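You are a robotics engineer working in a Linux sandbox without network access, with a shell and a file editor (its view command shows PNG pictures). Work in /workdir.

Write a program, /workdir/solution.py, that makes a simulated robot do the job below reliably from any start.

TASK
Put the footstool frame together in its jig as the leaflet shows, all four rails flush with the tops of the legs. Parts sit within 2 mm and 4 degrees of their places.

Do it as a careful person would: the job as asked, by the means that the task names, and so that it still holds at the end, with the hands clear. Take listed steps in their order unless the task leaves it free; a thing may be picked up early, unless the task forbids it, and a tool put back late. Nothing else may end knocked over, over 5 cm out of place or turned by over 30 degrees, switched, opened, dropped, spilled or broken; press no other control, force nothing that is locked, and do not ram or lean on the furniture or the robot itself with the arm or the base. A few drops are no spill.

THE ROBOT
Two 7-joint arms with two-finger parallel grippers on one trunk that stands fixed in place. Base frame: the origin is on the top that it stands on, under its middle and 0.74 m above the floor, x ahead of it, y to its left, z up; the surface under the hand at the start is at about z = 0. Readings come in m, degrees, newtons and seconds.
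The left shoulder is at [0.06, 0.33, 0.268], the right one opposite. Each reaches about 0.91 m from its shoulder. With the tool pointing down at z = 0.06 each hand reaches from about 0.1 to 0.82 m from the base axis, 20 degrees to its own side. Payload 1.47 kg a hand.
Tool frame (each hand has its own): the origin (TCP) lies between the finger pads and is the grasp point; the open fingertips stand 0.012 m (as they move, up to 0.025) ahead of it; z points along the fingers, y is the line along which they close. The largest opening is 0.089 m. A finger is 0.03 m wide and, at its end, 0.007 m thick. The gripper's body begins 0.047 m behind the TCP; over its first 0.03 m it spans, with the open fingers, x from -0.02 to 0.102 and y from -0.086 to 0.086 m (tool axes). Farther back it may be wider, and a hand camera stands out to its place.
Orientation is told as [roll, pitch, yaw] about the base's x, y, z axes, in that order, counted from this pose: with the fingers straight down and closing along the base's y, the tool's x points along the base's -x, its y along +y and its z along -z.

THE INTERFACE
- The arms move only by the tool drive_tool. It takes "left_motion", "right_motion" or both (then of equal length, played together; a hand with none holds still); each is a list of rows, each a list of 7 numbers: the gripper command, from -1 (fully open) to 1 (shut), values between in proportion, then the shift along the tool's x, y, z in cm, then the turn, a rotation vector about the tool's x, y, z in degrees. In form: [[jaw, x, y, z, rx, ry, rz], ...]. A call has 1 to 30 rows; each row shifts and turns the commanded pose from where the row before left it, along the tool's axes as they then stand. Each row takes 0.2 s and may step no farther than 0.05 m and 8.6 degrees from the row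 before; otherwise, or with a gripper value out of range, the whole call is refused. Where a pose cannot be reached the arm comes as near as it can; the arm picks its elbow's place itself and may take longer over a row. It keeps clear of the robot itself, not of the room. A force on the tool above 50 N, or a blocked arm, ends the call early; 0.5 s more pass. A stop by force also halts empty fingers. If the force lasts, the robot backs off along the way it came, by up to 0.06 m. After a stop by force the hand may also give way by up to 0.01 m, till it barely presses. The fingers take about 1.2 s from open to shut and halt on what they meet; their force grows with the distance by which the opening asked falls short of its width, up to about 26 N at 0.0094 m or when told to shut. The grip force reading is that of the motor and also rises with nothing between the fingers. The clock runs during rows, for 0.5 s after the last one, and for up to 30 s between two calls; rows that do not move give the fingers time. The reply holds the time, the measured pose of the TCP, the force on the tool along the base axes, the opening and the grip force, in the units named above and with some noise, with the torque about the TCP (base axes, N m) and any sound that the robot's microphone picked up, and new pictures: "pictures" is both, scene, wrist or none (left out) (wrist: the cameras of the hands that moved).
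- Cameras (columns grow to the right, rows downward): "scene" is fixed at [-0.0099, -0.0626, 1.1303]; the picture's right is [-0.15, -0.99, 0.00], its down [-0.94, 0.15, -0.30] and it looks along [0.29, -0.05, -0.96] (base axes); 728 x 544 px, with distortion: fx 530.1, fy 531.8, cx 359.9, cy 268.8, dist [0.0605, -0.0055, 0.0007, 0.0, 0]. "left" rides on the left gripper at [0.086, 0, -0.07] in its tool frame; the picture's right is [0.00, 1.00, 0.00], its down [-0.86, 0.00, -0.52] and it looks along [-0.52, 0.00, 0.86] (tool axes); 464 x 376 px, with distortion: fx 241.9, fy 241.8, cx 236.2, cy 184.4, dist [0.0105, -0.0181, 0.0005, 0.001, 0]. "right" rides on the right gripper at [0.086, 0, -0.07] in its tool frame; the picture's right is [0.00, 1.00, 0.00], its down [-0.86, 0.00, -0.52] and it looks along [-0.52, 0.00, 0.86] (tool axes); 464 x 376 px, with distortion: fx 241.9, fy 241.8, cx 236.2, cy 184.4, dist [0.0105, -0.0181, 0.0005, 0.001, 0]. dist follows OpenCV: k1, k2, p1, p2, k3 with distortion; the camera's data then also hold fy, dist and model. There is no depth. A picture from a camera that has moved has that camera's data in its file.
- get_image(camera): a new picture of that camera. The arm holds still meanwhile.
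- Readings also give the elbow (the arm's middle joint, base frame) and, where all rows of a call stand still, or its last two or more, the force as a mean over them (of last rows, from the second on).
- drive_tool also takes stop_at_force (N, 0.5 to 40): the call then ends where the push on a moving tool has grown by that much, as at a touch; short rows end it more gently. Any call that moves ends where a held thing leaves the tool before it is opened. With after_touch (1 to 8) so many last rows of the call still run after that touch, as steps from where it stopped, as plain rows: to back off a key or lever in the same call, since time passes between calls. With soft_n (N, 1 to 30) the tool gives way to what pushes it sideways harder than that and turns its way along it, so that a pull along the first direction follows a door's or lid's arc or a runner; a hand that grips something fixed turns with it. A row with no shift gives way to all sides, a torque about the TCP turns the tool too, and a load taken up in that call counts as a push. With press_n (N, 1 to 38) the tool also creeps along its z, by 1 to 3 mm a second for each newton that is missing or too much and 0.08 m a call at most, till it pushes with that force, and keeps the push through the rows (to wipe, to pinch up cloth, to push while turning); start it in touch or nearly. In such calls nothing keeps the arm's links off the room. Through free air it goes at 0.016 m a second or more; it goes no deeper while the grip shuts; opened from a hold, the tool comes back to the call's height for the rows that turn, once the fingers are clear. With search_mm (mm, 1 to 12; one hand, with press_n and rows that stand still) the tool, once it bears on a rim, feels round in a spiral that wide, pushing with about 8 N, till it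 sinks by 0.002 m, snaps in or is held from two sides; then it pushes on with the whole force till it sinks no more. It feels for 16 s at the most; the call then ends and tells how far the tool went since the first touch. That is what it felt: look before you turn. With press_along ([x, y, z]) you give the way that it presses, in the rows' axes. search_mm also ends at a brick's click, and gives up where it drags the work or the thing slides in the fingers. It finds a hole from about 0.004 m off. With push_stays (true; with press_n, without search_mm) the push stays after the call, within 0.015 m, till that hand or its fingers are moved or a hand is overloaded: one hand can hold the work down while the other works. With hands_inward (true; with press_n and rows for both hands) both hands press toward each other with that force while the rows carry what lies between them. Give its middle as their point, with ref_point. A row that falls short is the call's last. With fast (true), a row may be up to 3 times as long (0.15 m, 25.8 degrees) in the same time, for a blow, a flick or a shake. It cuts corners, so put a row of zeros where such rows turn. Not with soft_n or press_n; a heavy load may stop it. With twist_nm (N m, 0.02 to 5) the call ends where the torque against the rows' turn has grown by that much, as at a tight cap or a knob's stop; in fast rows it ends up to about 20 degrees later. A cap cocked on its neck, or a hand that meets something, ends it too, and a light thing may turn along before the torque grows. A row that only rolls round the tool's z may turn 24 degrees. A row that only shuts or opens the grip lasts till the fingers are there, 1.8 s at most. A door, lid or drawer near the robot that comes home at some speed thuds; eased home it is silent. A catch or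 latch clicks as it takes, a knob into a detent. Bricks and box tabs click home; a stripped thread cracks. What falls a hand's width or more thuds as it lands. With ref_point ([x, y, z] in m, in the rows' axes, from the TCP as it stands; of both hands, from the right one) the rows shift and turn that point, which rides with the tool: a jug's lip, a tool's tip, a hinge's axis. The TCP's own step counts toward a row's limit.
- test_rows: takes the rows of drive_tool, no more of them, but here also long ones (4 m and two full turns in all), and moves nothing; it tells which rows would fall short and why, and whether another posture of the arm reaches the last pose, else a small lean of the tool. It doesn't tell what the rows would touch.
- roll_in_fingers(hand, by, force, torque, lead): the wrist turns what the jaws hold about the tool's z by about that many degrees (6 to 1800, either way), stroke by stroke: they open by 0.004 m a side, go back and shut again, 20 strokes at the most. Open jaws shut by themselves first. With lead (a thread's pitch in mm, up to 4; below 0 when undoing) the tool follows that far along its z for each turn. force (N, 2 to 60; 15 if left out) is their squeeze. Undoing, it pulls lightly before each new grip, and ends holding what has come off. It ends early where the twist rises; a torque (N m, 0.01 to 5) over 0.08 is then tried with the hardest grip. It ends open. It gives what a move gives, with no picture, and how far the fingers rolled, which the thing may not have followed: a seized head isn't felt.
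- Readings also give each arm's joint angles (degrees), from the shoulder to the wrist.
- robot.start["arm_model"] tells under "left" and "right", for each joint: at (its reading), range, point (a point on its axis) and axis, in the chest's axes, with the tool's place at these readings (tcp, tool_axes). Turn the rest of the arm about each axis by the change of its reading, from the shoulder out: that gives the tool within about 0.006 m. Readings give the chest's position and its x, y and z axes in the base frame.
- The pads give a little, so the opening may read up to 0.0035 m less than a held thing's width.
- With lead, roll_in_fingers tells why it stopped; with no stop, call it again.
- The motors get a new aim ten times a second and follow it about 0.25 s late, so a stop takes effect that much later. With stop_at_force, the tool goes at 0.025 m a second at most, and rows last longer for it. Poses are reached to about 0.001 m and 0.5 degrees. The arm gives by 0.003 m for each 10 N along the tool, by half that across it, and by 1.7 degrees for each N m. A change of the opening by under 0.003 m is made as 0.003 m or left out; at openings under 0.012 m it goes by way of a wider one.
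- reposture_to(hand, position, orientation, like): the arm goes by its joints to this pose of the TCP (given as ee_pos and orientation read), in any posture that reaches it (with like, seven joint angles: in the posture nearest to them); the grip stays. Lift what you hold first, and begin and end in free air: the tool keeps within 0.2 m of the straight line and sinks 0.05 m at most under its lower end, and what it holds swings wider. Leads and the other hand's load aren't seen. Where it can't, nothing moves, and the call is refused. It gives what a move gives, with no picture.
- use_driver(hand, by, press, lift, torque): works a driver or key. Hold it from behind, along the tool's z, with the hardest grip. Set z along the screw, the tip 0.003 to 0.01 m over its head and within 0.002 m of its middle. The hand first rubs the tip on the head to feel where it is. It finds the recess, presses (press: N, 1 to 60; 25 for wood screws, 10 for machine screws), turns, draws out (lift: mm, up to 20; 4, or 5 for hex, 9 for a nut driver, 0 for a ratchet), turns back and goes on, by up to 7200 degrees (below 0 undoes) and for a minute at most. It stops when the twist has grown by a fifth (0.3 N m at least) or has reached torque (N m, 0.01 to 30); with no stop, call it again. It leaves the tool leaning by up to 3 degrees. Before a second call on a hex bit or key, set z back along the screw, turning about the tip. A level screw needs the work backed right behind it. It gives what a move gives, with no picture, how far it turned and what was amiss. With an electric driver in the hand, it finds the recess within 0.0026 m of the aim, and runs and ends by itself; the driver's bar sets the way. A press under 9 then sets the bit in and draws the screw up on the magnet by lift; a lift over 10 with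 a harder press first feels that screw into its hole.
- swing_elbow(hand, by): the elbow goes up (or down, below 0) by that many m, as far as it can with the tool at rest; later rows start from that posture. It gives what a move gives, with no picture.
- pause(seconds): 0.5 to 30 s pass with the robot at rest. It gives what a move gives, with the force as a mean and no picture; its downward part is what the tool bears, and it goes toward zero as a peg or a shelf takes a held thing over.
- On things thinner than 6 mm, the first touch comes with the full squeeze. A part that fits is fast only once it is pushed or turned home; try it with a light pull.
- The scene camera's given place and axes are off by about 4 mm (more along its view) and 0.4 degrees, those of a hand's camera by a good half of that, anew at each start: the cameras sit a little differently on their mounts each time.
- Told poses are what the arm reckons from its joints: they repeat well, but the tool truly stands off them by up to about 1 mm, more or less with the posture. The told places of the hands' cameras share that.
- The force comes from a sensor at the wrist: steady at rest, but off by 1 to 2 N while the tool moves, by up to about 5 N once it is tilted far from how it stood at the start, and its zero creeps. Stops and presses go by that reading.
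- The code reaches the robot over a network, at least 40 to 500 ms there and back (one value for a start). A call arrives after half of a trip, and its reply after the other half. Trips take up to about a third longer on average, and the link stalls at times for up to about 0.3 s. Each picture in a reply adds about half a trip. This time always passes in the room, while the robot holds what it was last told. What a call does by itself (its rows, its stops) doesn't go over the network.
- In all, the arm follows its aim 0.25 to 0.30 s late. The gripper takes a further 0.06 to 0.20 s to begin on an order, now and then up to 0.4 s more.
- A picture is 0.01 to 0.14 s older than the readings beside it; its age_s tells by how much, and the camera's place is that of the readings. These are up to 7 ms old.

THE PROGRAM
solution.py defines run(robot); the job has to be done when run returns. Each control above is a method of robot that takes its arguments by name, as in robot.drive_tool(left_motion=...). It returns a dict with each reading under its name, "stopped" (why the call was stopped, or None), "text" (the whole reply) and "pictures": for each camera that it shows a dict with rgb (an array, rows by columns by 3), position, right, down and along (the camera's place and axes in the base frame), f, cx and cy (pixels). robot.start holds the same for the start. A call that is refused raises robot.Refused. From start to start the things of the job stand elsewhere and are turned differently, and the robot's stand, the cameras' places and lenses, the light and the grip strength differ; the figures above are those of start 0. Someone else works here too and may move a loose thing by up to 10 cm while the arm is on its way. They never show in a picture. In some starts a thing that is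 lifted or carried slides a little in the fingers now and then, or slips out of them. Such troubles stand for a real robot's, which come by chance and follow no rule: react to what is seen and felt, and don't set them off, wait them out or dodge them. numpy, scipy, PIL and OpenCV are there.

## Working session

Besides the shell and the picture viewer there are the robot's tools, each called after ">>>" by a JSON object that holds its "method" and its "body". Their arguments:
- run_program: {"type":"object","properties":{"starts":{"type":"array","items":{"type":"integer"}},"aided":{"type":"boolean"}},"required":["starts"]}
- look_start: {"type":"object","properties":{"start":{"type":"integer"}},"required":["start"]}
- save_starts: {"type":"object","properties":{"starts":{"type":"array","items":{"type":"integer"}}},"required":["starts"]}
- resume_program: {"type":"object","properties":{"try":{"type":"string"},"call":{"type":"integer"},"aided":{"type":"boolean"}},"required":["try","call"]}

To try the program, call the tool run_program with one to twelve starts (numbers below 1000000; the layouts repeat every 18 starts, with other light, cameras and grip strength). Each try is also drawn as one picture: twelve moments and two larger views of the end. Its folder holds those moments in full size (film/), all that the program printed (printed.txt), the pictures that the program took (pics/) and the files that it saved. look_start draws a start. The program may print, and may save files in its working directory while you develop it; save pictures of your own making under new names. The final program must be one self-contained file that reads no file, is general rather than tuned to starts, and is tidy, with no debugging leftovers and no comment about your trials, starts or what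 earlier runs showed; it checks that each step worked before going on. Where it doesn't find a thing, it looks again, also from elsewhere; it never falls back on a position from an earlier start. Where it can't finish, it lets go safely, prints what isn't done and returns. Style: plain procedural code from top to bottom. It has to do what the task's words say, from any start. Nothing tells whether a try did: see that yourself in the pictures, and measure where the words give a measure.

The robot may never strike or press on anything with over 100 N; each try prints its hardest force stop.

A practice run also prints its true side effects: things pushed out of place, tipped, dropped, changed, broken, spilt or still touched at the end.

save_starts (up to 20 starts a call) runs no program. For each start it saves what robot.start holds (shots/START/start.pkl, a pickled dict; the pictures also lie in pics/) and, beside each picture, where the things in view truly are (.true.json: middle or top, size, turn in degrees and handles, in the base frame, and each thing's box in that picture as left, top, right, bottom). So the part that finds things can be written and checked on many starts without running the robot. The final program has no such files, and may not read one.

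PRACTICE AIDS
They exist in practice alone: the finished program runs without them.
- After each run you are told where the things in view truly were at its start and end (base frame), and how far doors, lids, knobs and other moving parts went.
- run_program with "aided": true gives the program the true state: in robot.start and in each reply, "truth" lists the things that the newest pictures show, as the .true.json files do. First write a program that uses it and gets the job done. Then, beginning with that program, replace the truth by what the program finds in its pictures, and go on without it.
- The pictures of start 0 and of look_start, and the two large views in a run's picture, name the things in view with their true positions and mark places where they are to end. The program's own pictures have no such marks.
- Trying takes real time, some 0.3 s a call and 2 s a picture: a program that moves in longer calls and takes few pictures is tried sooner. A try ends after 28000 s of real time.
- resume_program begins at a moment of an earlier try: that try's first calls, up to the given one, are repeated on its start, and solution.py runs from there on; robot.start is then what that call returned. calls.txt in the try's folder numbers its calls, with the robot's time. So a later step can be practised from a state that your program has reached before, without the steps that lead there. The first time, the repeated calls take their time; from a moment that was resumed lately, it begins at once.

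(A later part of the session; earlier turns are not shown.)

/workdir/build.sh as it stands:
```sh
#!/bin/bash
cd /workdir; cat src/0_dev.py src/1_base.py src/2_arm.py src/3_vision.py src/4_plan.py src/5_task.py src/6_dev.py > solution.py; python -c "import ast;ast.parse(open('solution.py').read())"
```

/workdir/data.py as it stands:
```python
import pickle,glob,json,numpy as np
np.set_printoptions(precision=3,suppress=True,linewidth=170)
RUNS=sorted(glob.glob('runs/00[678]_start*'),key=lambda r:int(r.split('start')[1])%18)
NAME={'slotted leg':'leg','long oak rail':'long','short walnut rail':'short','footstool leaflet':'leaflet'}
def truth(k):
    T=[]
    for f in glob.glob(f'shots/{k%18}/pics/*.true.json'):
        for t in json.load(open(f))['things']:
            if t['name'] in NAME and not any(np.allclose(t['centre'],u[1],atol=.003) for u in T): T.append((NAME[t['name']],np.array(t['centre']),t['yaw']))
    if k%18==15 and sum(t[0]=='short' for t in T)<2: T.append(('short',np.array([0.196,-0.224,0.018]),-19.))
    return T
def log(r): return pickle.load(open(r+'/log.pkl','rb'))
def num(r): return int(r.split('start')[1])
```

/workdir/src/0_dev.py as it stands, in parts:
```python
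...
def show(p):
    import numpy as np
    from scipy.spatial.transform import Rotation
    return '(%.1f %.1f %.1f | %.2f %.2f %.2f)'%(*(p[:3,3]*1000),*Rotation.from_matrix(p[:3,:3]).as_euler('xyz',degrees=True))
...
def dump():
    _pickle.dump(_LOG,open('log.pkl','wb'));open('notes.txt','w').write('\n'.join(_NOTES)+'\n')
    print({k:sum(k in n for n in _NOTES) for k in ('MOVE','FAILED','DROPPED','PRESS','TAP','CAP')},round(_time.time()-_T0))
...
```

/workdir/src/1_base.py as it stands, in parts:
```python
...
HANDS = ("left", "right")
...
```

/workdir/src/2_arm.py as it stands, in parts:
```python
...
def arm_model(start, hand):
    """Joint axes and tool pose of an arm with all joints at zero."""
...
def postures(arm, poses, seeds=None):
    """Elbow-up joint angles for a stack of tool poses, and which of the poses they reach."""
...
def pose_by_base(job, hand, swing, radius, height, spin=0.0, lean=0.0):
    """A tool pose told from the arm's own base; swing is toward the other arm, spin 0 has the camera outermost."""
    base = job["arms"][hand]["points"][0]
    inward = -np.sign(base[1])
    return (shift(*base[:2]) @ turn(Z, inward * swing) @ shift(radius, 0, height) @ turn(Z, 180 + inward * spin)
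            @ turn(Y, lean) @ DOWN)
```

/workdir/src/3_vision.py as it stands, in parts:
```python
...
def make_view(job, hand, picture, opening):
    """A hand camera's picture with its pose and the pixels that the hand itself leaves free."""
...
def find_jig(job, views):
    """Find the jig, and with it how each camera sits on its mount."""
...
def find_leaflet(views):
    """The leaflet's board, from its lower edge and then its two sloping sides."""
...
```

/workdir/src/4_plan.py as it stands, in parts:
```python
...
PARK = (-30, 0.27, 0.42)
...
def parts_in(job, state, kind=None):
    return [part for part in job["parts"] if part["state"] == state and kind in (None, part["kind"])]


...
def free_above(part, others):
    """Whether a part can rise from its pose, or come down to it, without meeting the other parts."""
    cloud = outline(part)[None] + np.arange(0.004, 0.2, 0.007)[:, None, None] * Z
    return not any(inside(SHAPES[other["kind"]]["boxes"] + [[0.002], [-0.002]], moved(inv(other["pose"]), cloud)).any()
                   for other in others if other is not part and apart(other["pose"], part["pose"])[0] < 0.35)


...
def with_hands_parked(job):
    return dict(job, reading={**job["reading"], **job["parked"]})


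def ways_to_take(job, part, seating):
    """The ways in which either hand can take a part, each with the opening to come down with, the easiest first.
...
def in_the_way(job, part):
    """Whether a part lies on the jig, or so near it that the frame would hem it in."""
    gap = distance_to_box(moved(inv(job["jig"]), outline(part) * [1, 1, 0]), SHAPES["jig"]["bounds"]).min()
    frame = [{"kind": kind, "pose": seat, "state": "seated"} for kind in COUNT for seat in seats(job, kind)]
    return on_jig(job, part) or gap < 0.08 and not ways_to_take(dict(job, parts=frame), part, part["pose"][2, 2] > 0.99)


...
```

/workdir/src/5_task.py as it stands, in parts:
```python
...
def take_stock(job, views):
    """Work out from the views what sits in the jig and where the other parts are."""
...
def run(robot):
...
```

>>> {"method": "run_program", "body": {"starts": [300,301,302,303,304,305,306,307,308,309,310,311]}}

```text
start 300: the program ran to its end; ended at 732 s after 510 calls; force stops 0; side effects: none; picture: runs/023_start300/film.png
truly, at the start (base frame, m): slotted leg middle [0.208, 0.454, 0.075], turned -130.0 degrees; slotted leg middle [0.442, 0.558, 0.075], turned -37.0 degrees; slotted leg middle [0.232, 0.569, 0.075], turned -69.0 degrees; slotted leg middle [0.333, 0.577, 0.075], turned -113.0 degrees; long oak rail middle [0.253, 0.037, 0.018], turned -1.0 degrees; short walnut rail middle [0.298, -0.104, 0.018], turned -177.0 degrees; long oak rail middle [0.275, -0.038, 0.018], turned -8.0 degrees; footstool leaflet middle [0.609, 0.261, 0.133], turned -93.0 degrees
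truly, at the end (base frame, m): slotted leg middle [0.255, 0.145, 0.087], turned 90.0 degrees; slotted leg middle [0.405, 0.145, 0.087], turned 0.0 degrees; slotted leg middle [0.255, 0.355, 0.087], turned -90.0 degrees; slotted leg middle [0.405, 0.355, 0.087], turned -90.0 degrees; long oak rail middle [0.405, 0.25, 0.144], turned -90.0 degrees; short walnut rail middle [0.33, 0.355, 0.144], turned -180.0 degrees; long oak rail middle [0.255, 0.25, 0.144], turned -90.0 degrees; short walnut rail middle [0.33, 0.145, 0.144], turned 0.0 degrees; new spindle middle [0.295, -0.64, 0.075], turned -90.0 degrees; split spindle middle [0.345, -0.64, 0.075], turned -90.0 degrees; spindle holder middle [0.32, -0.64, 0.015], turned -90.0 degrees
The frame is together in its jig.

start 301: the program ran to its end; ended at 840 s after 504 calls; force stops 0; side effects: none; picture: runs/023_start301/film.png
truly, at the start (base frame, m): slotted leg middle [0.51, 0.419, 0.075], turned 92.0 degrees; slotted leg middle [0.142, 0.097, 0.075], turned -56.0 degrees; slotted leg middle [0.198, 0.283, 0.075], turned -11.0 degrees; slotted leg middle [0.268, 0.498, 0.075], turned 72.0 degrees; long oak rail middle [0.191, -0.132, 0.018], turned -31.0 degrees; short walnut rail middle [0.423, -0.281, 0.018], turned 0.0 degrees; long oak rail middle [0.296, -0.24, 0.018], turned -179.0 degrees; short walnut rail middle [0.37, -0.358, 0.018], turned 5.0 degrees; footstool leaflet middle [0.584, -0.016, 0.133], turned -96.0 degrees
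truly, at the end (base frame, m): slotted leg middle [0.405, 0.155, 0.087], turned 90.0 degrees; slotted leg middle [0.405, -0.055, 0.087], turned -90.0 degrees; slotted leg middle [0.255, -0.055, 0.087], turned -90.0 degrees; slotted leg middle [0.255, 0.155, 0.087], turned -90.0 degrees; long oak rail middle [0.255, 0.051, 0.144], turned -90.0 degrees; short walnut rail middle [0.33, 0.155, 0.144], turned 0.0 degrees; long oak rail middle [0.405, 0.05, 0.144], turned -90.0 degrees; short walnut rail middle [0.331, -0.054, 0.144], turned 0.0 degrees
The frame is together in its jig.

start 302: the program ran to its end; ended at 798 s after 534 calls; force stops 0; side effects: none; picture: runs/023_start302/film.png
truly, at the start (base frame, m): slotted leg middle [0.081, 0.192, 0.075], turned 77.0 degrees; slotted leg middle [0.426, 0.151, 0.075], turned -150.0 degrees; slotted leg middle [0.406, 0.238, 0.075], turned -91.0 degrees; slotted leg middle [0.321, 0.217, 0.075], turned -87.0 degrees; long oak rail middle [0.197, -0.235, 0.018], turned 174.0 degrees; short walnut rail middle [0.344, -0.358, 0.018], turned -7.0 degrees; long oak rail middle [0.383, -0.302, 0.018], turned -2.0 degrees; short walnut rail middle [0.362, -0.504, 0.018], turned 76.0 degrees; footstool leaflet middle [0.589, 0.078, 0.133], turned -90.0 degrees
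truly, at the end (base frame, m): slotted leg middle [0.255, 0.055, 0.087], turned 90.0 degrees; slotted leg middle [0.255, -0.155, 0.087], turned -180.0 degrees; slotted leg middle [0.405, -0.155, 0.087], turned -180.0 degrees; slotted leg middle [0.405, 0.055, 0.087], turned -90.0 degrees; long oak rail middle [0.405, -0.05, 0.144], turned 90.0 degrees; short walnut rail middle [0.33, 0.055, 0.144], turned 0.0 degrees; long oak rail middle [0.255, -0.05, 0.144], turned 90.0 degrees; short walnut rail middle [0.33, -0.155, 0.144], turned -180.0 degrees
The frame is together in its jig.

start 303: the program ran to its end; ended at 837 s after 569 calls; force stops 0; side effects: none; picture: runs/023_start303/film.png
truly, at the start (base frame, m): slotted leg middle [0.177, 0.163, 0.075], turned -51.0 degrees; slotted leg middle [0.357, 0.362, 0.075], turned 150.0 degrees; slotted leg middle [0.425, 0.384, 0.075], turned -94.0 degrees; slotted leg middle [0.151, 0.548, 0.075], turned 79.0 degrees; long oak rail middle [0.358, -0.05, 0.018], turned -168.0 degrees; short walnut rail middle [0.472, -0.196, 0.018], turned 6.0 degrees; long oak rail middle [0.383, -0.121, 0.018], turned -3.0 degrees; short walnut rail middle [0.196, -0.224, 0.018], turned -19.0 degrees; footstool leaflet middle [0.605, 0.23, 0.133], turned -94.0 degrees
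truly, at the end (base frame, m): slotted leg middle [0.255, 0.045, 0.087], turned -90.0 degrees; slotted leg middle [0.405, 0.256, 0.087], turned -180.0 degrees; slotted leg middle [0.405, 0.045, 0.087], turned -90.0 degrees; slotted leg middle [0.255, 0.255, 0.087], turned 0.0 degrees; long oak rail middle [0.255, 0.15, 0.144], turned -90.0 degrees; short walnut rail middle [0.33, 0.255, 0.144], turned 0.0 degrees; long oak rail middle [0.405, 0.151, 0.144], turned -90.0 degrees; short walnut rail middle [0.33, 0.045, 0.144], turned 0.0 degrees; new spindle middle [0.295, -0.74, 0.075], turned -90.0 degrees
The frame is together in its jig.

start 304: the program ran to its end; ended at 1159 s after 688 calls; force stops 0; side effects: none; picture: runs/023_start304/film.png
truly, at the start (base frame, m): slotted leg middle [0.334, 0.276, 0.075], turned 173.0 degrees; slotted leg middle [0.251, 0.365, 0.075], turned 88.0 degrees; slotted leg middle [0.205, 0.298, 0.075], turned -120.0 degrees; slotted leg middle [0.419, 0.282, 0.075], turned 41.0 degrees; long oak rail middle [0.35, -0.14, 0.018], turned -1.0 degrees; short walnut rail middle [0.309, -0.262, 0.018], turned -10.0 degrees; long oak rail middle [0.357, -0.203, 0.018], turned 3.0 degrees; short walnut rail middle [0.431, -0.425, 0.018], turned 161.0 degrees; footstool leaflet middle [0.6, 0.167, 0.133], turned -95.0 degrees
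truly, at the end (base frame, m): slotted leg middle [0.255, -0.055, 0.087], turned 90.0 degrees; slotted leg middle [0.405, 0.156, 0.087], turned 90.0 degrees; slotted leg middle [0.255, 0.155, 0.087], turned -180.0 degrees; slotted leg middle [0.405, -0.054, 0.087], turned 0.0 degrees; long oak rail middle [0.405, 0.051, 0.144], turned 90.0 degrees; short walnut rail middle [0.33, 0.155, 0.144], turned 0.0 degrees; long oak rail middle [0.255, 0.05, 0.144], turned 90.0 degrees; short walnut rail middle [0.331, -0.055, 0.144], turned -180.0 degrees
The frame is together in its jig.

start 305: the program ran to its end; ended at 1270 s after 720 calls; force stops 0; side effects: none; picture: runs/023_start305/film.png
truly, at the start (base frame, m): slotted leg middle [0.303, 0.297, 0.075], turned -154.0 degrees; slotted leg middle [0.266, 0.173, 0.075], turned 143.0 degrees; slotted leg middle [0.21, 0.329, 0.075], turned 169.0 degrees; slotted leg middle [0.455, 0.235, 0.075], turned -52.0 degrees; long oak rail middle [0.103, -0.105, 0.018], turned -84.0 degrees; short walnut rail middle [0.159, -0.425, 0.006], turned -6.0 degrees; long oak rail middle [0.275, -0.297, 0.018], turned -15.0 degrees; short walnut rail middle [0.425, -0.442, 0.018], turned 51.0 degrees; footstool leaflet middle [0.602, -0.041, 0.133], turned -91.0 degrees
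truly, at the end (base frame, m): slotted leg middle [0.405, 0.055, 0.087], turned -180.0 degrees; slotted leg middle [0.405, -0.155, 0.087], turned 90.0 degrees; slotted leg middle [0.255, 0.055, 0.087], turned 90.0 degrees; slotted leg middle [0.255, -0.155, 0.087], turned -90.0 degrees; long oak rail middle [0.256, -0.05, 0.144], turned 90.0 degrees; short walnut rail middle [0.331, -0.155, 0.144], turned -180.0 degrees; long oak rail middle [0.406, -0.05, 0.144], turned 90.0 degrees; short walnut rail middle [0.331, 0.055, 0.144], turned 0.0 degrees
The frame is together in its jig.

start 306: the program ran to its end; ended at 753 s after 540 calls; force stops 0; side effects: none; picture: runs/023_start306/film.png
truly, at the start (base frame, m): slotted leg middle [0.321, 0.193, 0.075], turned 25.0 degrees; slotted leg middle [0.153, 0.176, 0.075], turned -66.0 degrees; slotted leg middle [0.362, 0.371, 0.075], turned 124.0 degrees; slotted leg middle [0.237, 0.368, 0.075], turned -40.0 degrees; long oak rail middle [0.287, -0.263, 0.018], turned -2.0 degrees; short walnut rail middle [0.395, -0.315, 0.018], turned 171.0 degrees; long oak rail middle [0.36, -0.545, 0.018], turned 179.0 degrees; short walnut rail middle [0.249, -0.406, 0.018], turned -167.0 degrees; footstool leaflet middle [0.62, -0.015, 0.133], turned -86.0 degrees
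truly, at the end (base frame, m): slotted leg middle [0.405, -0.155, 0.087], turned 0.0 degrees; slotted leg middle [0.255, -0.155, 0.087], turned -90.0 degrees; slotted leg middle [0.405, 0.055, 0.087], turned 90.0 degrees; slotted leg middle [0.255, 0.055, 0.087], turned -180.0 degrees; long oak rail middle [0.255, -0.05, 0.144], turned 90.0 degrees; short walnut rail middle [0.33, 0.055, 0.144], turned -180.0 degrees; long oak rail middle [0.405, -0.05, 0.144], turned -90.0 degrees; short walnut rail middle [0.331, -0.155, 0.144], turned -180.0 degrees
The frame is together in its jig.

start 307: the program ran to its end; ended at 1602 s after 1049 calls; force stops 0; side effects: none; picture: runs/023_start307/film.png
truly, at the start (base frame, m): slotted leg middle [0.238, 0.263, 0.075], turned 79.0 degrees; slotted leg middle [0.346, 0.294, 0.075], turned -44.0 degrees; slotted leg middle [0.171, 0.296, 0.075], turned 35.0 degrees; slotted leg middle [0.344, 0.223, 0.075], turned 42.0 degrees; long oak rail middle [0.291, -0.182, 0.018], turned -3.0 degrees; short walnut rail middle [0.202, -0.464, 0.018], turned 28.0 degrees; long oak rail middle [0.47, -0.278, 0.018], turned 171.0 degrees; short walnut rail middle [0.288, -0.344, 0.018], turned 3.0 degrees; footstool leaflet middle [0.585, 0.058, 0.133], turned -86.0 degrees
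truly, at the end (base frame, m): slotted leg middle [0.405, 0.105, 0.087], turned 90.0 degrees; slotted leg middle [0.405, -0.105, 0.087], turned 180.0 degrees; slotted leg middle [0.255, 0.105, 0.087], turned 0.0 degrees; slotted leg middle [0.255, -0.105, 0.087], turned 0.0 degrees; long oak rail middle [0.405, 0.0, 0.144], turned 90.0 degrees; short walnut rail middle [0.33, -0.105, 0.144], turned 0.0 degrees; long oak rail middle [0.255, 0.0, 0.144], turned -90.0 degrees; short walnut rail middle [0.33, 0.105, 0.144], turned 0.0 degrees
The frame is together in its jig.

start 308: the program ran to its end; ended at 753 s after 548 calls; force stops 0; side effects: none; picture: runs/023_start308/film.png
truly, at the start (base frame, m): slotted leg middle [0.455, 0.193, 0.075], turned 87.0 degrees; slotted leg middle [0.255, 0.067, 0.075], turned -137.0 degrees; slotted leg middle [0.15, -0.077, 0.075], turned -45.0 degrees; slotted leg middle [0.09, 0.079, 0.075], turned 49.0 degrees; long oak rail middle [0.333, -0.342, 0.018], turned 0.0 degrees; short walnut rail middle [0.363, -0.473, 0.018], turned 7.0 degrees; long oak rail middle [0.338, -0.409, 0.018], turned -4.0 degrees; short walnut rail middle [0.352, -0.644, 0.018], turned 137.0 degrees; footstool leaflet middle [0.632, -0.036, 0.133], turned -91.0 degrees
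truly, at the end (base frame, m): slotted leg middle [0.405, -0.045, 0.087], turned 0.0 degrees; slotted leg middle [0.405, -0.255, 0.087], turned 180.0 degrees; slotted leg middle [0.255, -0.255, 0.087], turned -90.0 degrees; slotted leg middle [0.255, -0.045, 0.087], turned -90.0 degrees; long oak rail middle [0.405, -0.151, 0.144], turned 90.0 degrees; short walnut rail middle [0.33, -0.046, 0.144], turned 0.0 degrees; long oak rail middle [0.255, -0.151, 0.144], turned 90.0 degrees; short walnut rail middle [0.33, -0.255, 0.144], turned -180.0 degrees
The frame is together in its jig.

start 309: the program ran to its end; ended at 828 s after 579 calls; force stops 0; side effects: none; picture: runs/023_start309/film.png
truly, at the start (base frame, m): slotted leg middle [0.282, 0.062, 0.075], turned 32.0 degrees; slotted leg middle [0.405, 0.143, 0.075], turned 174.0 degrees; slotted leg middle [0.277, 0.217, 0.075], turned 91.0 degrees; slotted leg middle [0.106, 0.178, 0.075], turned -56.0 degrees; long oak rail middle [0.351, -0.374, 0.018], turned -5.0 degrees; short walnut rail middle [0.253, -0.451, 0.018], turned -7.0 degrees; long oak rail middle [0.318, -0.318, 0.018], turned -4.0 degrees; short walnut rail middle [0.501, -0.507, 0.018], turned 56.0 degrees; footstool leaflet middle [0.622, -0.135, 0.133], turned -86.0 degrees
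truly, at the end (base frame, m): slotted leg middle [0.405, -0.254, 0.087], turned 0.0 degrees; slotted leg middle [0.255, -0.255, 0.087], turned 90.0 degrees; slotted leg middle [0.405, -0.045, 0.087], turned 0.0 degrees; slotted leg middle [0.255, -0.045, 0.087], turned -90.0 degrees; long oak rail middle [0.405, -0.149, 0.144], turned 90.0 degrees; short walnut rail middle [0.33, -0.045, 0.144], turned 0.0 degrees; long oak rail middle [0.255, -0.15, 0.144], turned 90.0 degrees; short walnut rail middle [0.33, -0.255, 0.144], turned 0.0 degrees
The frame is together in its jig.

start 310: the program ran to its end; ended at 771 s after 509 calls; force stops 0; side effects: none; picture: runs/023_start310/film.png
truly, at the start (base frame, m): slotted leg middle [0.244, 0.303, 0.075], turned 46.0 degrees; slotted leg middle [0.186, 0.087, 0.075], turned -78.0 degrees; slotted leg middle [0.147, -0.063, 0.075], turned -47.0 degrees; slotted leg middle [0.419, 0.18, 0.075], turned -180.0 degrees; long oak rail middle [0.379, -0.235, 0.018], turned 1.0 degrees; short walnut rail middle [0.325, -0.295, 0.018], turned -170.0 degrees; long oak rail middle [0.217, -0.5, 0.018], turned 2.0 degrees; short walnut rail middle [0.327, -0.399, 0.018], turned 5.0 degrees; footstool leaflet middle [0.598, 0.028, 0.133], turned -89.0 degrees
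truly, at the end (base frame, m): slotted leg middle [0.255, 0.055, 0.087], turned 0.0 degrees; slotted leg middle [0.255, -0.155, 0.087], turned -90.0 degrees; slotted leg middle [0.405, -0.155, 0.087], turned -180.0 degrees; slotted leg middle [0.405, 0.055, 0.087], turned -180.0 degrees; long oak rail middle [0.255, -0.05, 0.144], turned 90.0 degrees; short walnut rail middle [0.33, 0.055, 0.144], turned -180.0 degrees; long oak rail middle [0.405, -0.05, 0.144], turned 90.0 degrees; short walnut rail middle [0.33, -0.155, 0.144], turned 0.0 degrees
The frame is together in its jig.

start 311: the program ran to its end; ended at 664 s after 422 calls; force stops 0; side effects: none; picture: runs/023_start311/film.png
truly, at the start (base frame, m): slotted leg middle [0.139, -0.029, 0.075], turned 173.0 degrees; slotted leg middle [0.319, 0.142, 0.075], turned 172.0 degrees; slotted leg middle [0.392, 0.214, 0.075], turned -175.0 degrees; slotted leg middle [0.413, 0.074, 0.075], turned -152.0 degrees; long oak rail middle [0.201, -0.217, 0.018], turned 89.0 degrees; short walnut rail middle [0.154, -0.552, 0.018], turned -83.0 degrees; long oak rail middle [0.384, -0.333, 0.018], turned -4.0 degrees; short walnut rail middle [0.372, -0.481, 0.018], turned -65.0 degrees; footstool leaflet middle [0.605, -0.088, 0.133], turned -87.0 degrees
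truly, at the end (base frame, m): slotted leg middle [0.405, -0.255, 0.087], turned 180.0 degrees; slotted leg middle [0.255, -0.255, 0.087], turned 90.0 degrees; slotted leg middle [0.255, -0.045, 0.087], turned 90.0 degrees; slotted leg middle [0.484, -0.002, 0.02], turned 80.0 degrees; long oak rail middle [0.331, -0.599, 0.018], turned 135.0 degrees; short walnut rail middle [0.154, -0.552, 0.018], turned -83.0 degrees; long oak rail middle [0.531, -0.55, 0.018], turned -90.0 degrees; short walnut rail middle [0.372, -0.481, 0.018], turned -65.0 degrees
Not done, still to be seated: 1 legs, 2 long rails, 2 short rails
```

View /workdir/runs/023_start311/film.png

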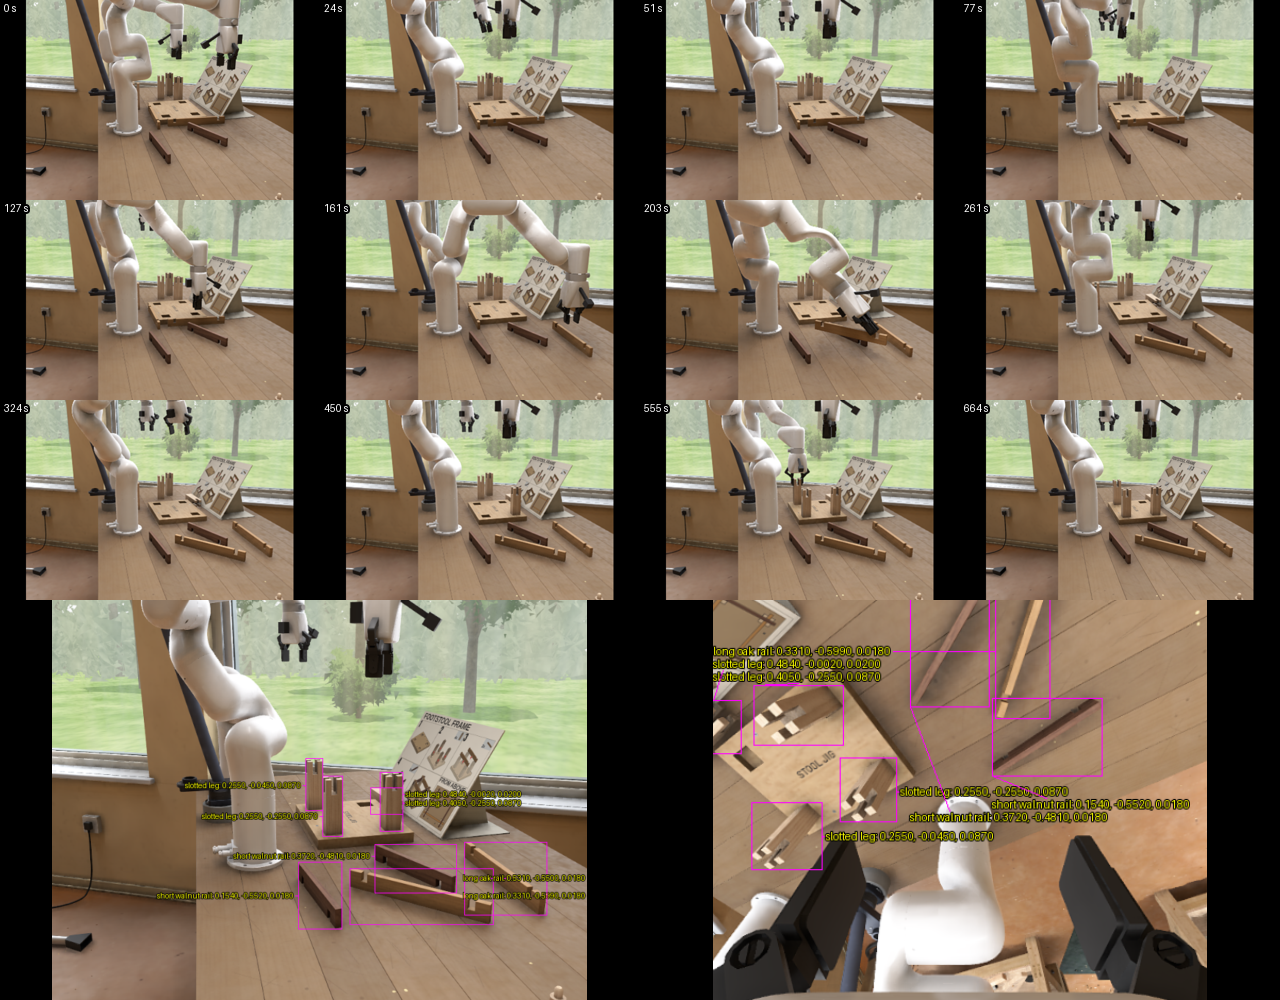

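```bash
cd /workdir; ls runs/023_start311 runs/023_start311/film; ls runs/023_start311/pics | tail -50; tail -150 runs/023_start311/calls.txt | cut -c1-150
```

```text
runs/023_start311:
calls.txt
film
film.png
pics
printed.txt
solution.py

runs/023_start311/film:
00_0s.png
01_24s.png
02_51s.png
03_77s.png
04_127s.png
05_161s.png
06_203s.png
07_261s.png
08_324s.png
09_450s.png
10_555s.png
11_664s.png
336_left.json
336_left.png
339_left.json
339_left.png
343_left.json
343_left.png
354_left.json
354_left.png
362_left.json
362_left.png
366_left.json
366_left.png
370_left.json
370_left.png
375_left.json
375_left.png
379_left.json
379_left.png
381_left.json
381_left.png
384_left.json
384_left.png
389_left.json
389_left.png
399_left.json
399_left.png
406_left.json
406_left.png
410_left.json
410_left.png
414_left.json
414_left.png
419_left.json
419_left.png
424_left.json
424_left.png
430_left.json
430_left.png
438_right.json
438_right.png
442_right.json
442_right.png
447_right.json
447_right.png
452_right.json
452_right.png
457_right.json
457_right.png
463_right.json
463_right.png
273 448.4 s drive_tool
274 449.7 s drive_tool
275 450.0 s test_rows
276 452.8 s drive_tool
277 454.1 s swing_elbow
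278 454.3 s test_rows
279 455.2 s drive_tool
280 455.4 s test_rows
281 456.6 s pause
282 456.8 s get_image
283 457.8 s drive_tool
284 461.6 s drive_tool
285 462.7 s pause
286 462.9 s get_image
287 464.5 s drive_tool
288 465.6 s pause
289 465.8 s get_image
290 467.4 s drive_tool
291 468.1 s test_rows
292 473.7 s drive_tool
293 475.0 s swing_elbow
294 476.1 s pause
295 476.3 s get_image
296 478.5 s pause
297 478.7 s get_image
298 481.6 s drive_tool
299 482.7 s pause
300 482.9 s get_image
301 485.1 s drive_tool
302 488.3 s drive_tool
303 489.4 s pause
304 489.6 s get_image
305 492.1 s drive_tool
306 493.2 s drive_tool
307 495.4 s drive_tool
308 497.2 s drive_tool
309 498.5 s drive_tool
310 499.6 s drive_tool
311 501.1 s drive_tool
312 502.7 s drive_tool
313 503.9 s pause
314 504.0 s get_image
315 511.4 s drive_tool
316 511.6 s test_rows
317 516.0 s drive_tool
318 516.1 s test_rows
319 517.0 s drive_tool
320 517.2 s test_rows
321 518.4 s pause
322 518.5 s get_image
323 519.6 s drive_tool
324 523.3 s drive_tool
325 524.4 s pause
326 524.6 s get_image
327 526.8 s drive_tool
328 528.0 s pause
329 528.1 s get_image
330 529.6 s drive_tool
331 530.4 s test_rows
332 537.1 s drive_tool
333 538.3 s pause
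334 538.4 s get_image
335 540.1 s test_rows
336 541.3 s drive_tool
337 542.5 s pause
338 542.6 s get_image
339 544.9 s pause
340 545.1 s get_image
341 548.3 s drive_tool
342 549.5 s pause
343 549.6 s get_image
344 551.9 s drive_tool
345 555.0 s drive_tool
346 556.2 s pause
347 556.3 s get_image
348 558.6 s drive_tool
349 560.5 s drive_tool
350 562.8 s drive_tool
351 564.0 s drive_tool
352 565.3 s drive_tool
353 566.4 s drive_tool
354 568.0 s drive_tool
355 569.5 s drive_tool
356 570.6 s pause
357 570.8 s get_image
358 579.6 s drive_tool
359 579.9 s test_rows
360 584.6 s drive_tool
361 586.0 s swing_elbow
362 587.1 s pause
363 587.2 s get_image
364 587.6 s test_rows
365 590.4 s drive_tool
366 591.5 s pause
367 591.7 s get_image
368 592.0 s test_rows
369 593.9 s drive_tool
370 595.1 s pause
371 595.3 s get_image
372 595.7 s test_rows
373 598.5 s drive_tool
374 599.8 s swing_elbow
375 601.0 s pause
376 601.2 s get_image
377 601.5 s test_rows
378 604.8 s drive_tool
379 606.2 s swing_elbow
380 607.4 s pause
381 607.5 s get_image
382 607.8 s test_rows
383 614.6 s drive_tool
384 617.1 s drive_tool
385 618.2 s pause
386 618.4 s get_image
387 618.8 s test_rows
388 621.7 s drive_tool
389 623.1 s reposture_to
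390 624.1 s drive_tool
391 624.3 s test_rows
392 625.7 s drive_tool
393 626.8 s pause
394 627.0 s get_image
395 627.4 s test_rows
396 629.5 s drive_tool
397 630.6 s pause
398 630.8 s get_image
399 631.1 s test_rows
400 633.1 s drive_tool
401 634.3 s swing_elbow
402 635.5 s pause
403 635.7 s get_image
404 636.1 s test_rows
405 638.0 s drive_tool
406 639.2 s swing_elbow
407 640.4 s pause
408 640.5 s get_image
409 640.9 s test_rows
410 644.2 s drive_tool
411 645.2 s swing_elbow
412 646.4 s pause
413 646.5 s get_image
414 646.9 s test_rows
415 653.6 s drive_tool
416 656.2 s drive_tool
417 657.4 s pause
418 657.5 s get_image
419 657.9 s test_rows
420 660.8 s drive_tool
421 662.0 s swing_elbow
422 663.5 s reposture_to
```

```bash
cd /workdir && cat lib.py; cat p2.py | head -60; ls runs/023_start311/pics/*.png | tail -14; cat runs/023_start311/pics/406_left.json
```

```text
import os
os.environ['OMP_NUM_THREADS']=os.environ['OPENBLAS_NUM_THREADS']='1'
for f in ('0_dev','1_base','2_arm','3_vision','4_plan','5_task'):
    if os.path.exists(f'/workdir/src/{f}.py'): exec(compile(open(f'/workdir/src/{f}.py').read(),f,'exec'))
from data import *
exec(open('p1.py').read().split("if __name__")[0])
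import sys
def why(k,xy,hand):
    job=load_job(k);p=min(job['parts'],key=lambda p:np.linalg.norm(p['pose'][:2,3]-xy))
    for q in job['parts']:
        if q is not p and list(COUNT).index(q['kind'])<list(COUNT).index(p['kind']): q['state']='held'
    print(k,p['kind'],show(p['pose']),hand,'r=%.3f'%np.linalg.norm(p['pose'][:2,3]-job['arms'][hand]['points'][0,:2]))
    for g,w,c in grasps(p['kind'],p['pose'],True):
        t=p['pose']@g;P=np.array([t,t@shift(z=-.03),t@shift(z=-BACK_OFF),raised(t,OVER_PARTS)]);pts=hand_points(w+0.006)
        J,ok=postures(job['arms'][hand],P)
        print('   ',ok.astype(int),'room',(room_for_points(job,hand,P,pts,[p])*1000).round(0),'arm',(room_for_arm(job,hand,J,pts)*1000).round(0),np.degrees(J[0]).round(0),np.degrees(J[:,3]).round(0))
print(np.degrees(load_job(0)['arms']['left']['limits']).round().T)
why(0,(.15,.18),'left');why(0,(.24,.37),'left');why(0,(.25,-.41),'right');why(3,(.32,-.32),'right');why(5,(.2,-.22),'right');why(10,(.28,-.13),'right');why(12,(.12,-.16),'right');why(17,(.1,-.1),'right');why(6,(.08,.15),'right')
runs/023_start311/pics/389_left.png
runs/023_start311/pics/399_left.png
runs/023_start311/pics/406_left.png
runs/023_start311/pics/410_left.png
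runs/023_start311/pics/414_left.png
runs/023_start311/pics/419_left.png
runs/023_start311/pics/424_left.png
runs/023_start311/pics/430_left.png
runs/023_start311/pics/438_right.png
runs/023_start311/pics/442_right.png
runs/023_start311/pics/447_right.png
runs/023_start311/pics/452_right.png
runs/023_start311/pics/457_right.png
runs/023_start311/pics/463_right.png
{"position": [0.3365, 0.5642, 0.5089], "right": [0.644, -0.765, 0.0009], "down": [-0.734, -0.6176, 0.2822], "along": [-0.2154, -0.1824, -0.9593], "f": 241.9, "cx": 236.2, "cy": 184.4, "fy": 241.8, "dist": [0.0105, -0.0181, 0.0005, 0.001, 0], "model": "radial", "age_s": 0.043}
```

```bash
cd /workdir && python - <<'E'
import cv2,glob,numpy as np
fs=sorted(glob.glob('runs/023_start311/pics/*.png'))[-12:]
ims=[cv2.imread(f) for f in fs]
cv2.imwrite('tmp/a.png',np.vstack([np.hstack(ims[i:i+4]) for i in (0,4,8)]))
E
```

```text
(no output)
```

View /workdir/tmp/a.png

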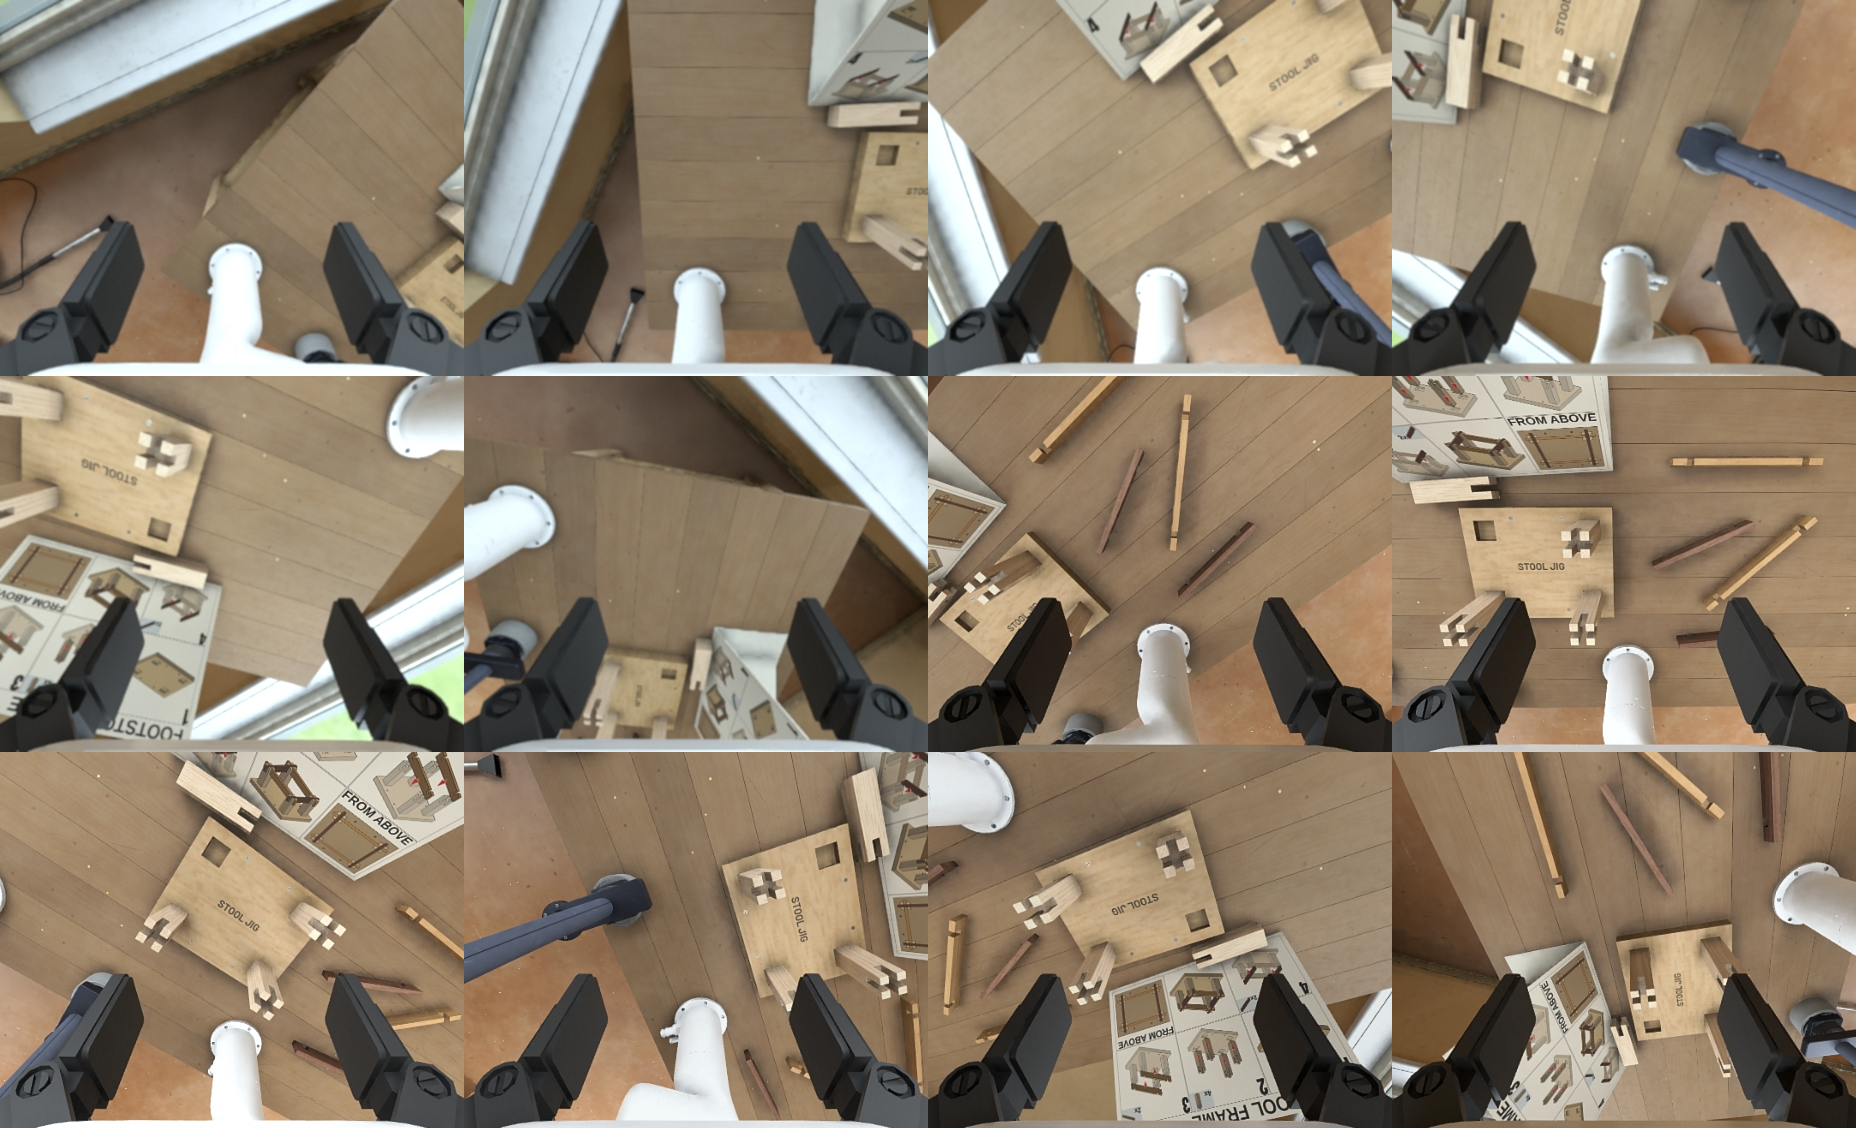

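>>> {"method": "save_starts", "body": {"starts": [311]}}

```text
shots/311: start.pkl, pics/000_scene.true.json, pics/000_right.true.json, pics/000_left.true.json
```

```bash
cd /workdir && cat > replay.py <<'E'
from lib import *
import json,glob,pickle,sys
def pic(f):
    d=json.load(open(f[:-4]+'.json'));d['rgb']=cv2.imread(f)[...,::-1].copy();return d
def new_job(start):
    st=pickle.load(open(f'shots/{start}/start.pkl','rb'))
    job = {"robot": None, "reading": st, "arms": {hand: arm_model(st, hand) for hand in HANDS},
           "jig": None, "leaflet": None, "parts": [], "load": dict.fromkeys(HANDS), "jaw": dict.fromkeys(HANDS, -1.0),
           "camera_error": dict.fromkeys(HANDS, np.eye(4)), "failed": {hand: [] for hand in HANDS}}
    job["parked"] = {hand + "_joint angles": np.degrees(postures(arm, [pose_by_base(job, hand, *PARK)])[0][0]) for hand, arm in job["arms"].items()}
    job['aim']={h:pose_by_base(job,h,*PARK) for h in HANDS}
    return job
def views_of(job,fs): return [make_view(job,'left' if 'left' in f else 'right',pic(f),0.0888) for f in fs]
def files(run): return sorted((f for f in glob.glob(f'runs/{run}/pics/*.png') if not f.split('/')[-1].startswith('000')),key=lambda f:int(f.split('/')[-1].split('_')[0]))
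def first(run,n=12):
    job=new_job(run.split('start')[1]);fs=files(run);v=views_of(job,fs[:n]);find_jig(job,v);job['leaflet']=find_leaflet(v);return job,fs
E
ls runs/023_start311/pics/*.png | head -20; ls runs/023_start311/pics/*.png | wc -l; grep -c get_image runs/023_start311/calls.txt
```

```text
runs/023_start311/pics/000_left.png
runs/023_start311/pics/000_right.png
runs/023_start311/pics/000_scene.png
runs/023_start311/pics/011_left.png
runs/023_start311/pics/016_left.png
runs/023_start311/pics/022_left.png
runs/023_start311/pics/028_left.png
runs/023_start311/pics/034_left.png
runs/023_start311/pics/040_left.png
runs/023_start311/pics/050_right.png
runs/023_start311/pics/054_right.png
runs/023_start311/pics/061_right.png
runs/023_start311/pics/066_right.png
runs/023_start311/pics/073_right.png
runs/023_start311/pics/079_right.png
runs/023_start311/pics/093_right.png
runs/023_start311/pics/098_right.png
runs/023_start311/pics/102_right.png
runs/023_start311/pics/108_right.png
runs/023_start311/pics/118_right.png
77
74
```

```bash
cd /workdir && cat > r1.py <<'E'
from replay import *
job,fs=first('023_start311')
take_stock(job,views_of(job,fs[-12:]))
pickle.dump(job,open('tmp/job311.pkl','wb'))
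for p in job['parts']: print(p['kind'],p['state'],show(p['pose']))
job=with_hands_parked(job)
part=parts_in(job,'loose','leg')[0]
W=ways_to_take(job,part,False);print(len(W))
for m in W[:12]: print(m['hand'],show(m['grasp']),round(m['cost'],1),m['opening'])
print('in the way',in_the_way(job,part),free_above(part,job['parts']))
for f in (standing_moves,passing_moves,clearing_moves):
    m=next(f(job,part),None);print(f.__name__,m and (m['hand'],show(m['grasp'])))
E
python r1.py | grep -v -E "remeasure|proud|home"
```

```text
jig (329.7 -150.8 -0.2 | -0.05 0.01 0.00) 0.97 (1.9 2.5 -0.3 | -0.36 0.11 -0.19) (1.7 1.5 2.4 | -0.24 -0.04 0.17)
leaflet (508.4 -93.8 5.6 | -0.02 29.99 2.85) 0.9 578
found long (330.0 -600.5 18.5 | -0.01 -0.02 -45.03) 0.88
found long (530.6 -551.7 18.4 | -0.01 0.01 90.01) 0.88
found leg (483.4 -2.4 19.6 | 12.18 89.99 -74.67) 0.87
found short (153.4 -554.0 18.4 | 0.02 -0.01 96.75) 0.86
found short (371.7 -482.8 17.9 | -0.00 0.00 -65.29) 0.85
leg seated (405.2 -255.6 87.0 | -0.05 0.08 -0.48)
leg seated (255.1 -256.2 87.1 | -0.06 -0.02 -0.31)
leg seated (254.3 -45.8 86.8 | -0.17 0.03 -0.13)
long loose (330.0 -600.5 18.5 | -0.01 -0.02 -45.03)
long loose (530.6 -551.7 18.4 | -0.01 0.01 90.01)
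leg loose (483.4 -2.4 19.6 | 12.18 89.99 -74.67)
short loose (153.4 -554.0 18.4 | 0.02 -0.01 96.75)
short loose (371.7 -482.8 17.9 | -0.00 0.00 -65.29)
0
in the way True True
standing_moves None
passing_moves None
clearing_moves None
```

```bash
cd /workdir && cat mkres.py; cat scenes.py | head -50; cat p1.py | head -30; cat data.py
```

```text
# usage: mkres.py run t bodyfile : builds a solution.py that starts from the logged job state nearest to t
import sys,pickle,base64,subprocess,zlib
r,t,body=sys.argv[1],float(sys.argv[2]),sys.argv[3]
L=pickle.load(open(f'runs/{r}/log.pkl','rb'));e=min(L,key=lambda e:abs(e['reading']['t']-t))
job=e['job'];job.setdefault('failed',{'left':[],'right':[]})
subprocess.run('./build.sh')
s=open('solution.py').read()
s+='''

def run(robot):
    import base64,zlib
    job=_pickle.loads(zlib.decompress(base64.b64decode(%r)))
    job.update(robot=robot,reading=robot.pause(seconds=0.5));_JOB['job']=job
    try: body(job)
    finally: dump()
'''%base64.b64encode(zlib.compress(pickle.dumps(job)))+open(body).read()
open('solution.py','w').write(s)
calls=[l.split() for l in open(f'runs/{r}/calls.txt')]
print(e['tag'],e['reading']['t'],[c for c in calls if c[3]=='get_image' and 0<=float(c[1])-e['reading']['t']+0.06<1.5][:1])
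# offline test scenes: (name, job, views, truth list)
from lib import *
def tours(r):
    L=log(r); out=[]; cur=[]
    for e in L:
        if e['tag']=='tour' and not (len(cur)>=10 and e['hand']=='left' and cur[-1]['hand']=='right'): cur.append(e)
        else:
            if cur: out.append(cur)
            cur=[e] if e['tag']=='tour' else []
    if cur: out.append(cur)
    return out
def slim(r,ks):
    T=tours(r)
    for k in ks:
        pickle.dump(T[k],open(f'tmp/scene_{r.split("/")[1]}_{k}.pkl','wb'))
    print(r,[(k,len(t),round(t[0]['reading']['t'])) for k,t in enumerate(T)])
if __name__=='__main__':
    slim('runs/012_start1',[1,2,3,4,5]); slim('runs/012_start2',[1,2,3,4]); slim('runs/012_start0',[1,2,5]); slim('runs/012_start9',[1])
exec(open('lib.py').read())
import sys,time
def load_job(k):
    job=pickle.load(open(f'tmp/job{k}.pkl','rb'));st=pickle.load(open(f'shots/{k}/start.pkl','rb'))
    job.update(arms={h:arm_model(st,h) for h in HANDS},reading=st,load={h:None for h in HANDS},failed={h:[] for h in HANDS})
    job['parked']={h+'_joint angles':np.degrees(postures(job['arms'][h],[pose_by_base(job,h,*PARK)])[0][0]) for h in HANDS}
    return with_hands_parked(job)
def carry(job,h,p,g,goal,start=None):
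    st=p['state'];p['state']='held';p['grip']=inv(g);job['load'][h]=p
    j=with_hand_at(job,h,joints_of(job,h),gripped_width(p['kind'],g))
    start=raised(p['pose']@g,0.02) if start is None else start
    t0=time.time();r=plan_route(j,h,start,goal@g);dt=time.time()-t0
    p['state']=st;job['load'][h]=None
    if r is None: return '[NOROUTE %.0fs]'%dt
    P=polyline([start]+r,0.005,2);b=moved(P@inv(g),skin(SHAPES[p['kind']]['bounds'][None],1))[...,2].min(1)
    return '[len%.0f hi%.0f max%.0f n%d %.0fs]'%(len(P)*.5,(b>0.08).sum()*.5,b.max()*100,len(r),dt)
def plan_all(job,k):
    s=f'{k}:';t0=time.time()
    for it in range(20):
        kind=next((kind for kind in COUNT if open_seats(job,kind)),None)
        if kind is None: break
        t1=time.time();m=next(possible_moves(job,kind),None);t1=time.time()-t1
        if m is None: s+=f" NONE({kind})";break
        p=m['part'];g=m['grasp'];t=p['pose']@g;h=m['hand']
        s+=f"\n   {t1:.0f}s {p['kind']}({p['pose'][0,3]:.2f},{p['pose'][1,3]:.2f}) {h[0]}{m['cost']:.0f}/{(m['opening']*1000):.0f}"+(f"p{np.degrees(np.arccos(-t[2,2])):.0f}" if t[2,2]>-0.99 else '')
        j=with_hand_at(job,h,joints_of(job,h),m['opening'])
        if plan_route(j,h,pose_by_base(job,h,*PARK),t@shift(z=-BACK_OFF)) is None: s+=' NOAPPROACH'
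        if 'spot' in m:
            s+=f"->spot{show(m['spot'])}"+carry(job,h,p,g,raised(m['spot'],0.03));p['pose']=m['spot'];p['state']='loose';continue
        start=None
import pickle,glob,json,numpy as np
np.set_printoptions(precision=3,suppress=True,linewidth=170)
RUNS=sorted(glob.glob('runs/00[678]_start*'),key=lambda r:int(r.split('start')[1])%18)
NAME={'slotted leg':'leg','long oak rail':'long','short walnut rail':'short','footstool leaflet':'leaflet'}
def truth(k):
    T=[]
    for f in glob.glob(f'shots/{k%18}/pics/*.true.json'):
        for t in json.load(open(f))['things']:
            if t['name'] in NAME and not any(np.allclose(t['centre'],u[1],atol=.003) for u in T): T.append((NAME[t['name']],np.array(t['centre']),t['yaw']))
    if k%18==15 and sum(t[0]=='short' for t in T)<2: T.append(('short',np.array([0.196,-0.224,0.018]),-19.))
    return T
def log(r): return pickle.load(open(r+'/log.pkl','rb'))
def num(r): return int(r.split('start')[1])
```

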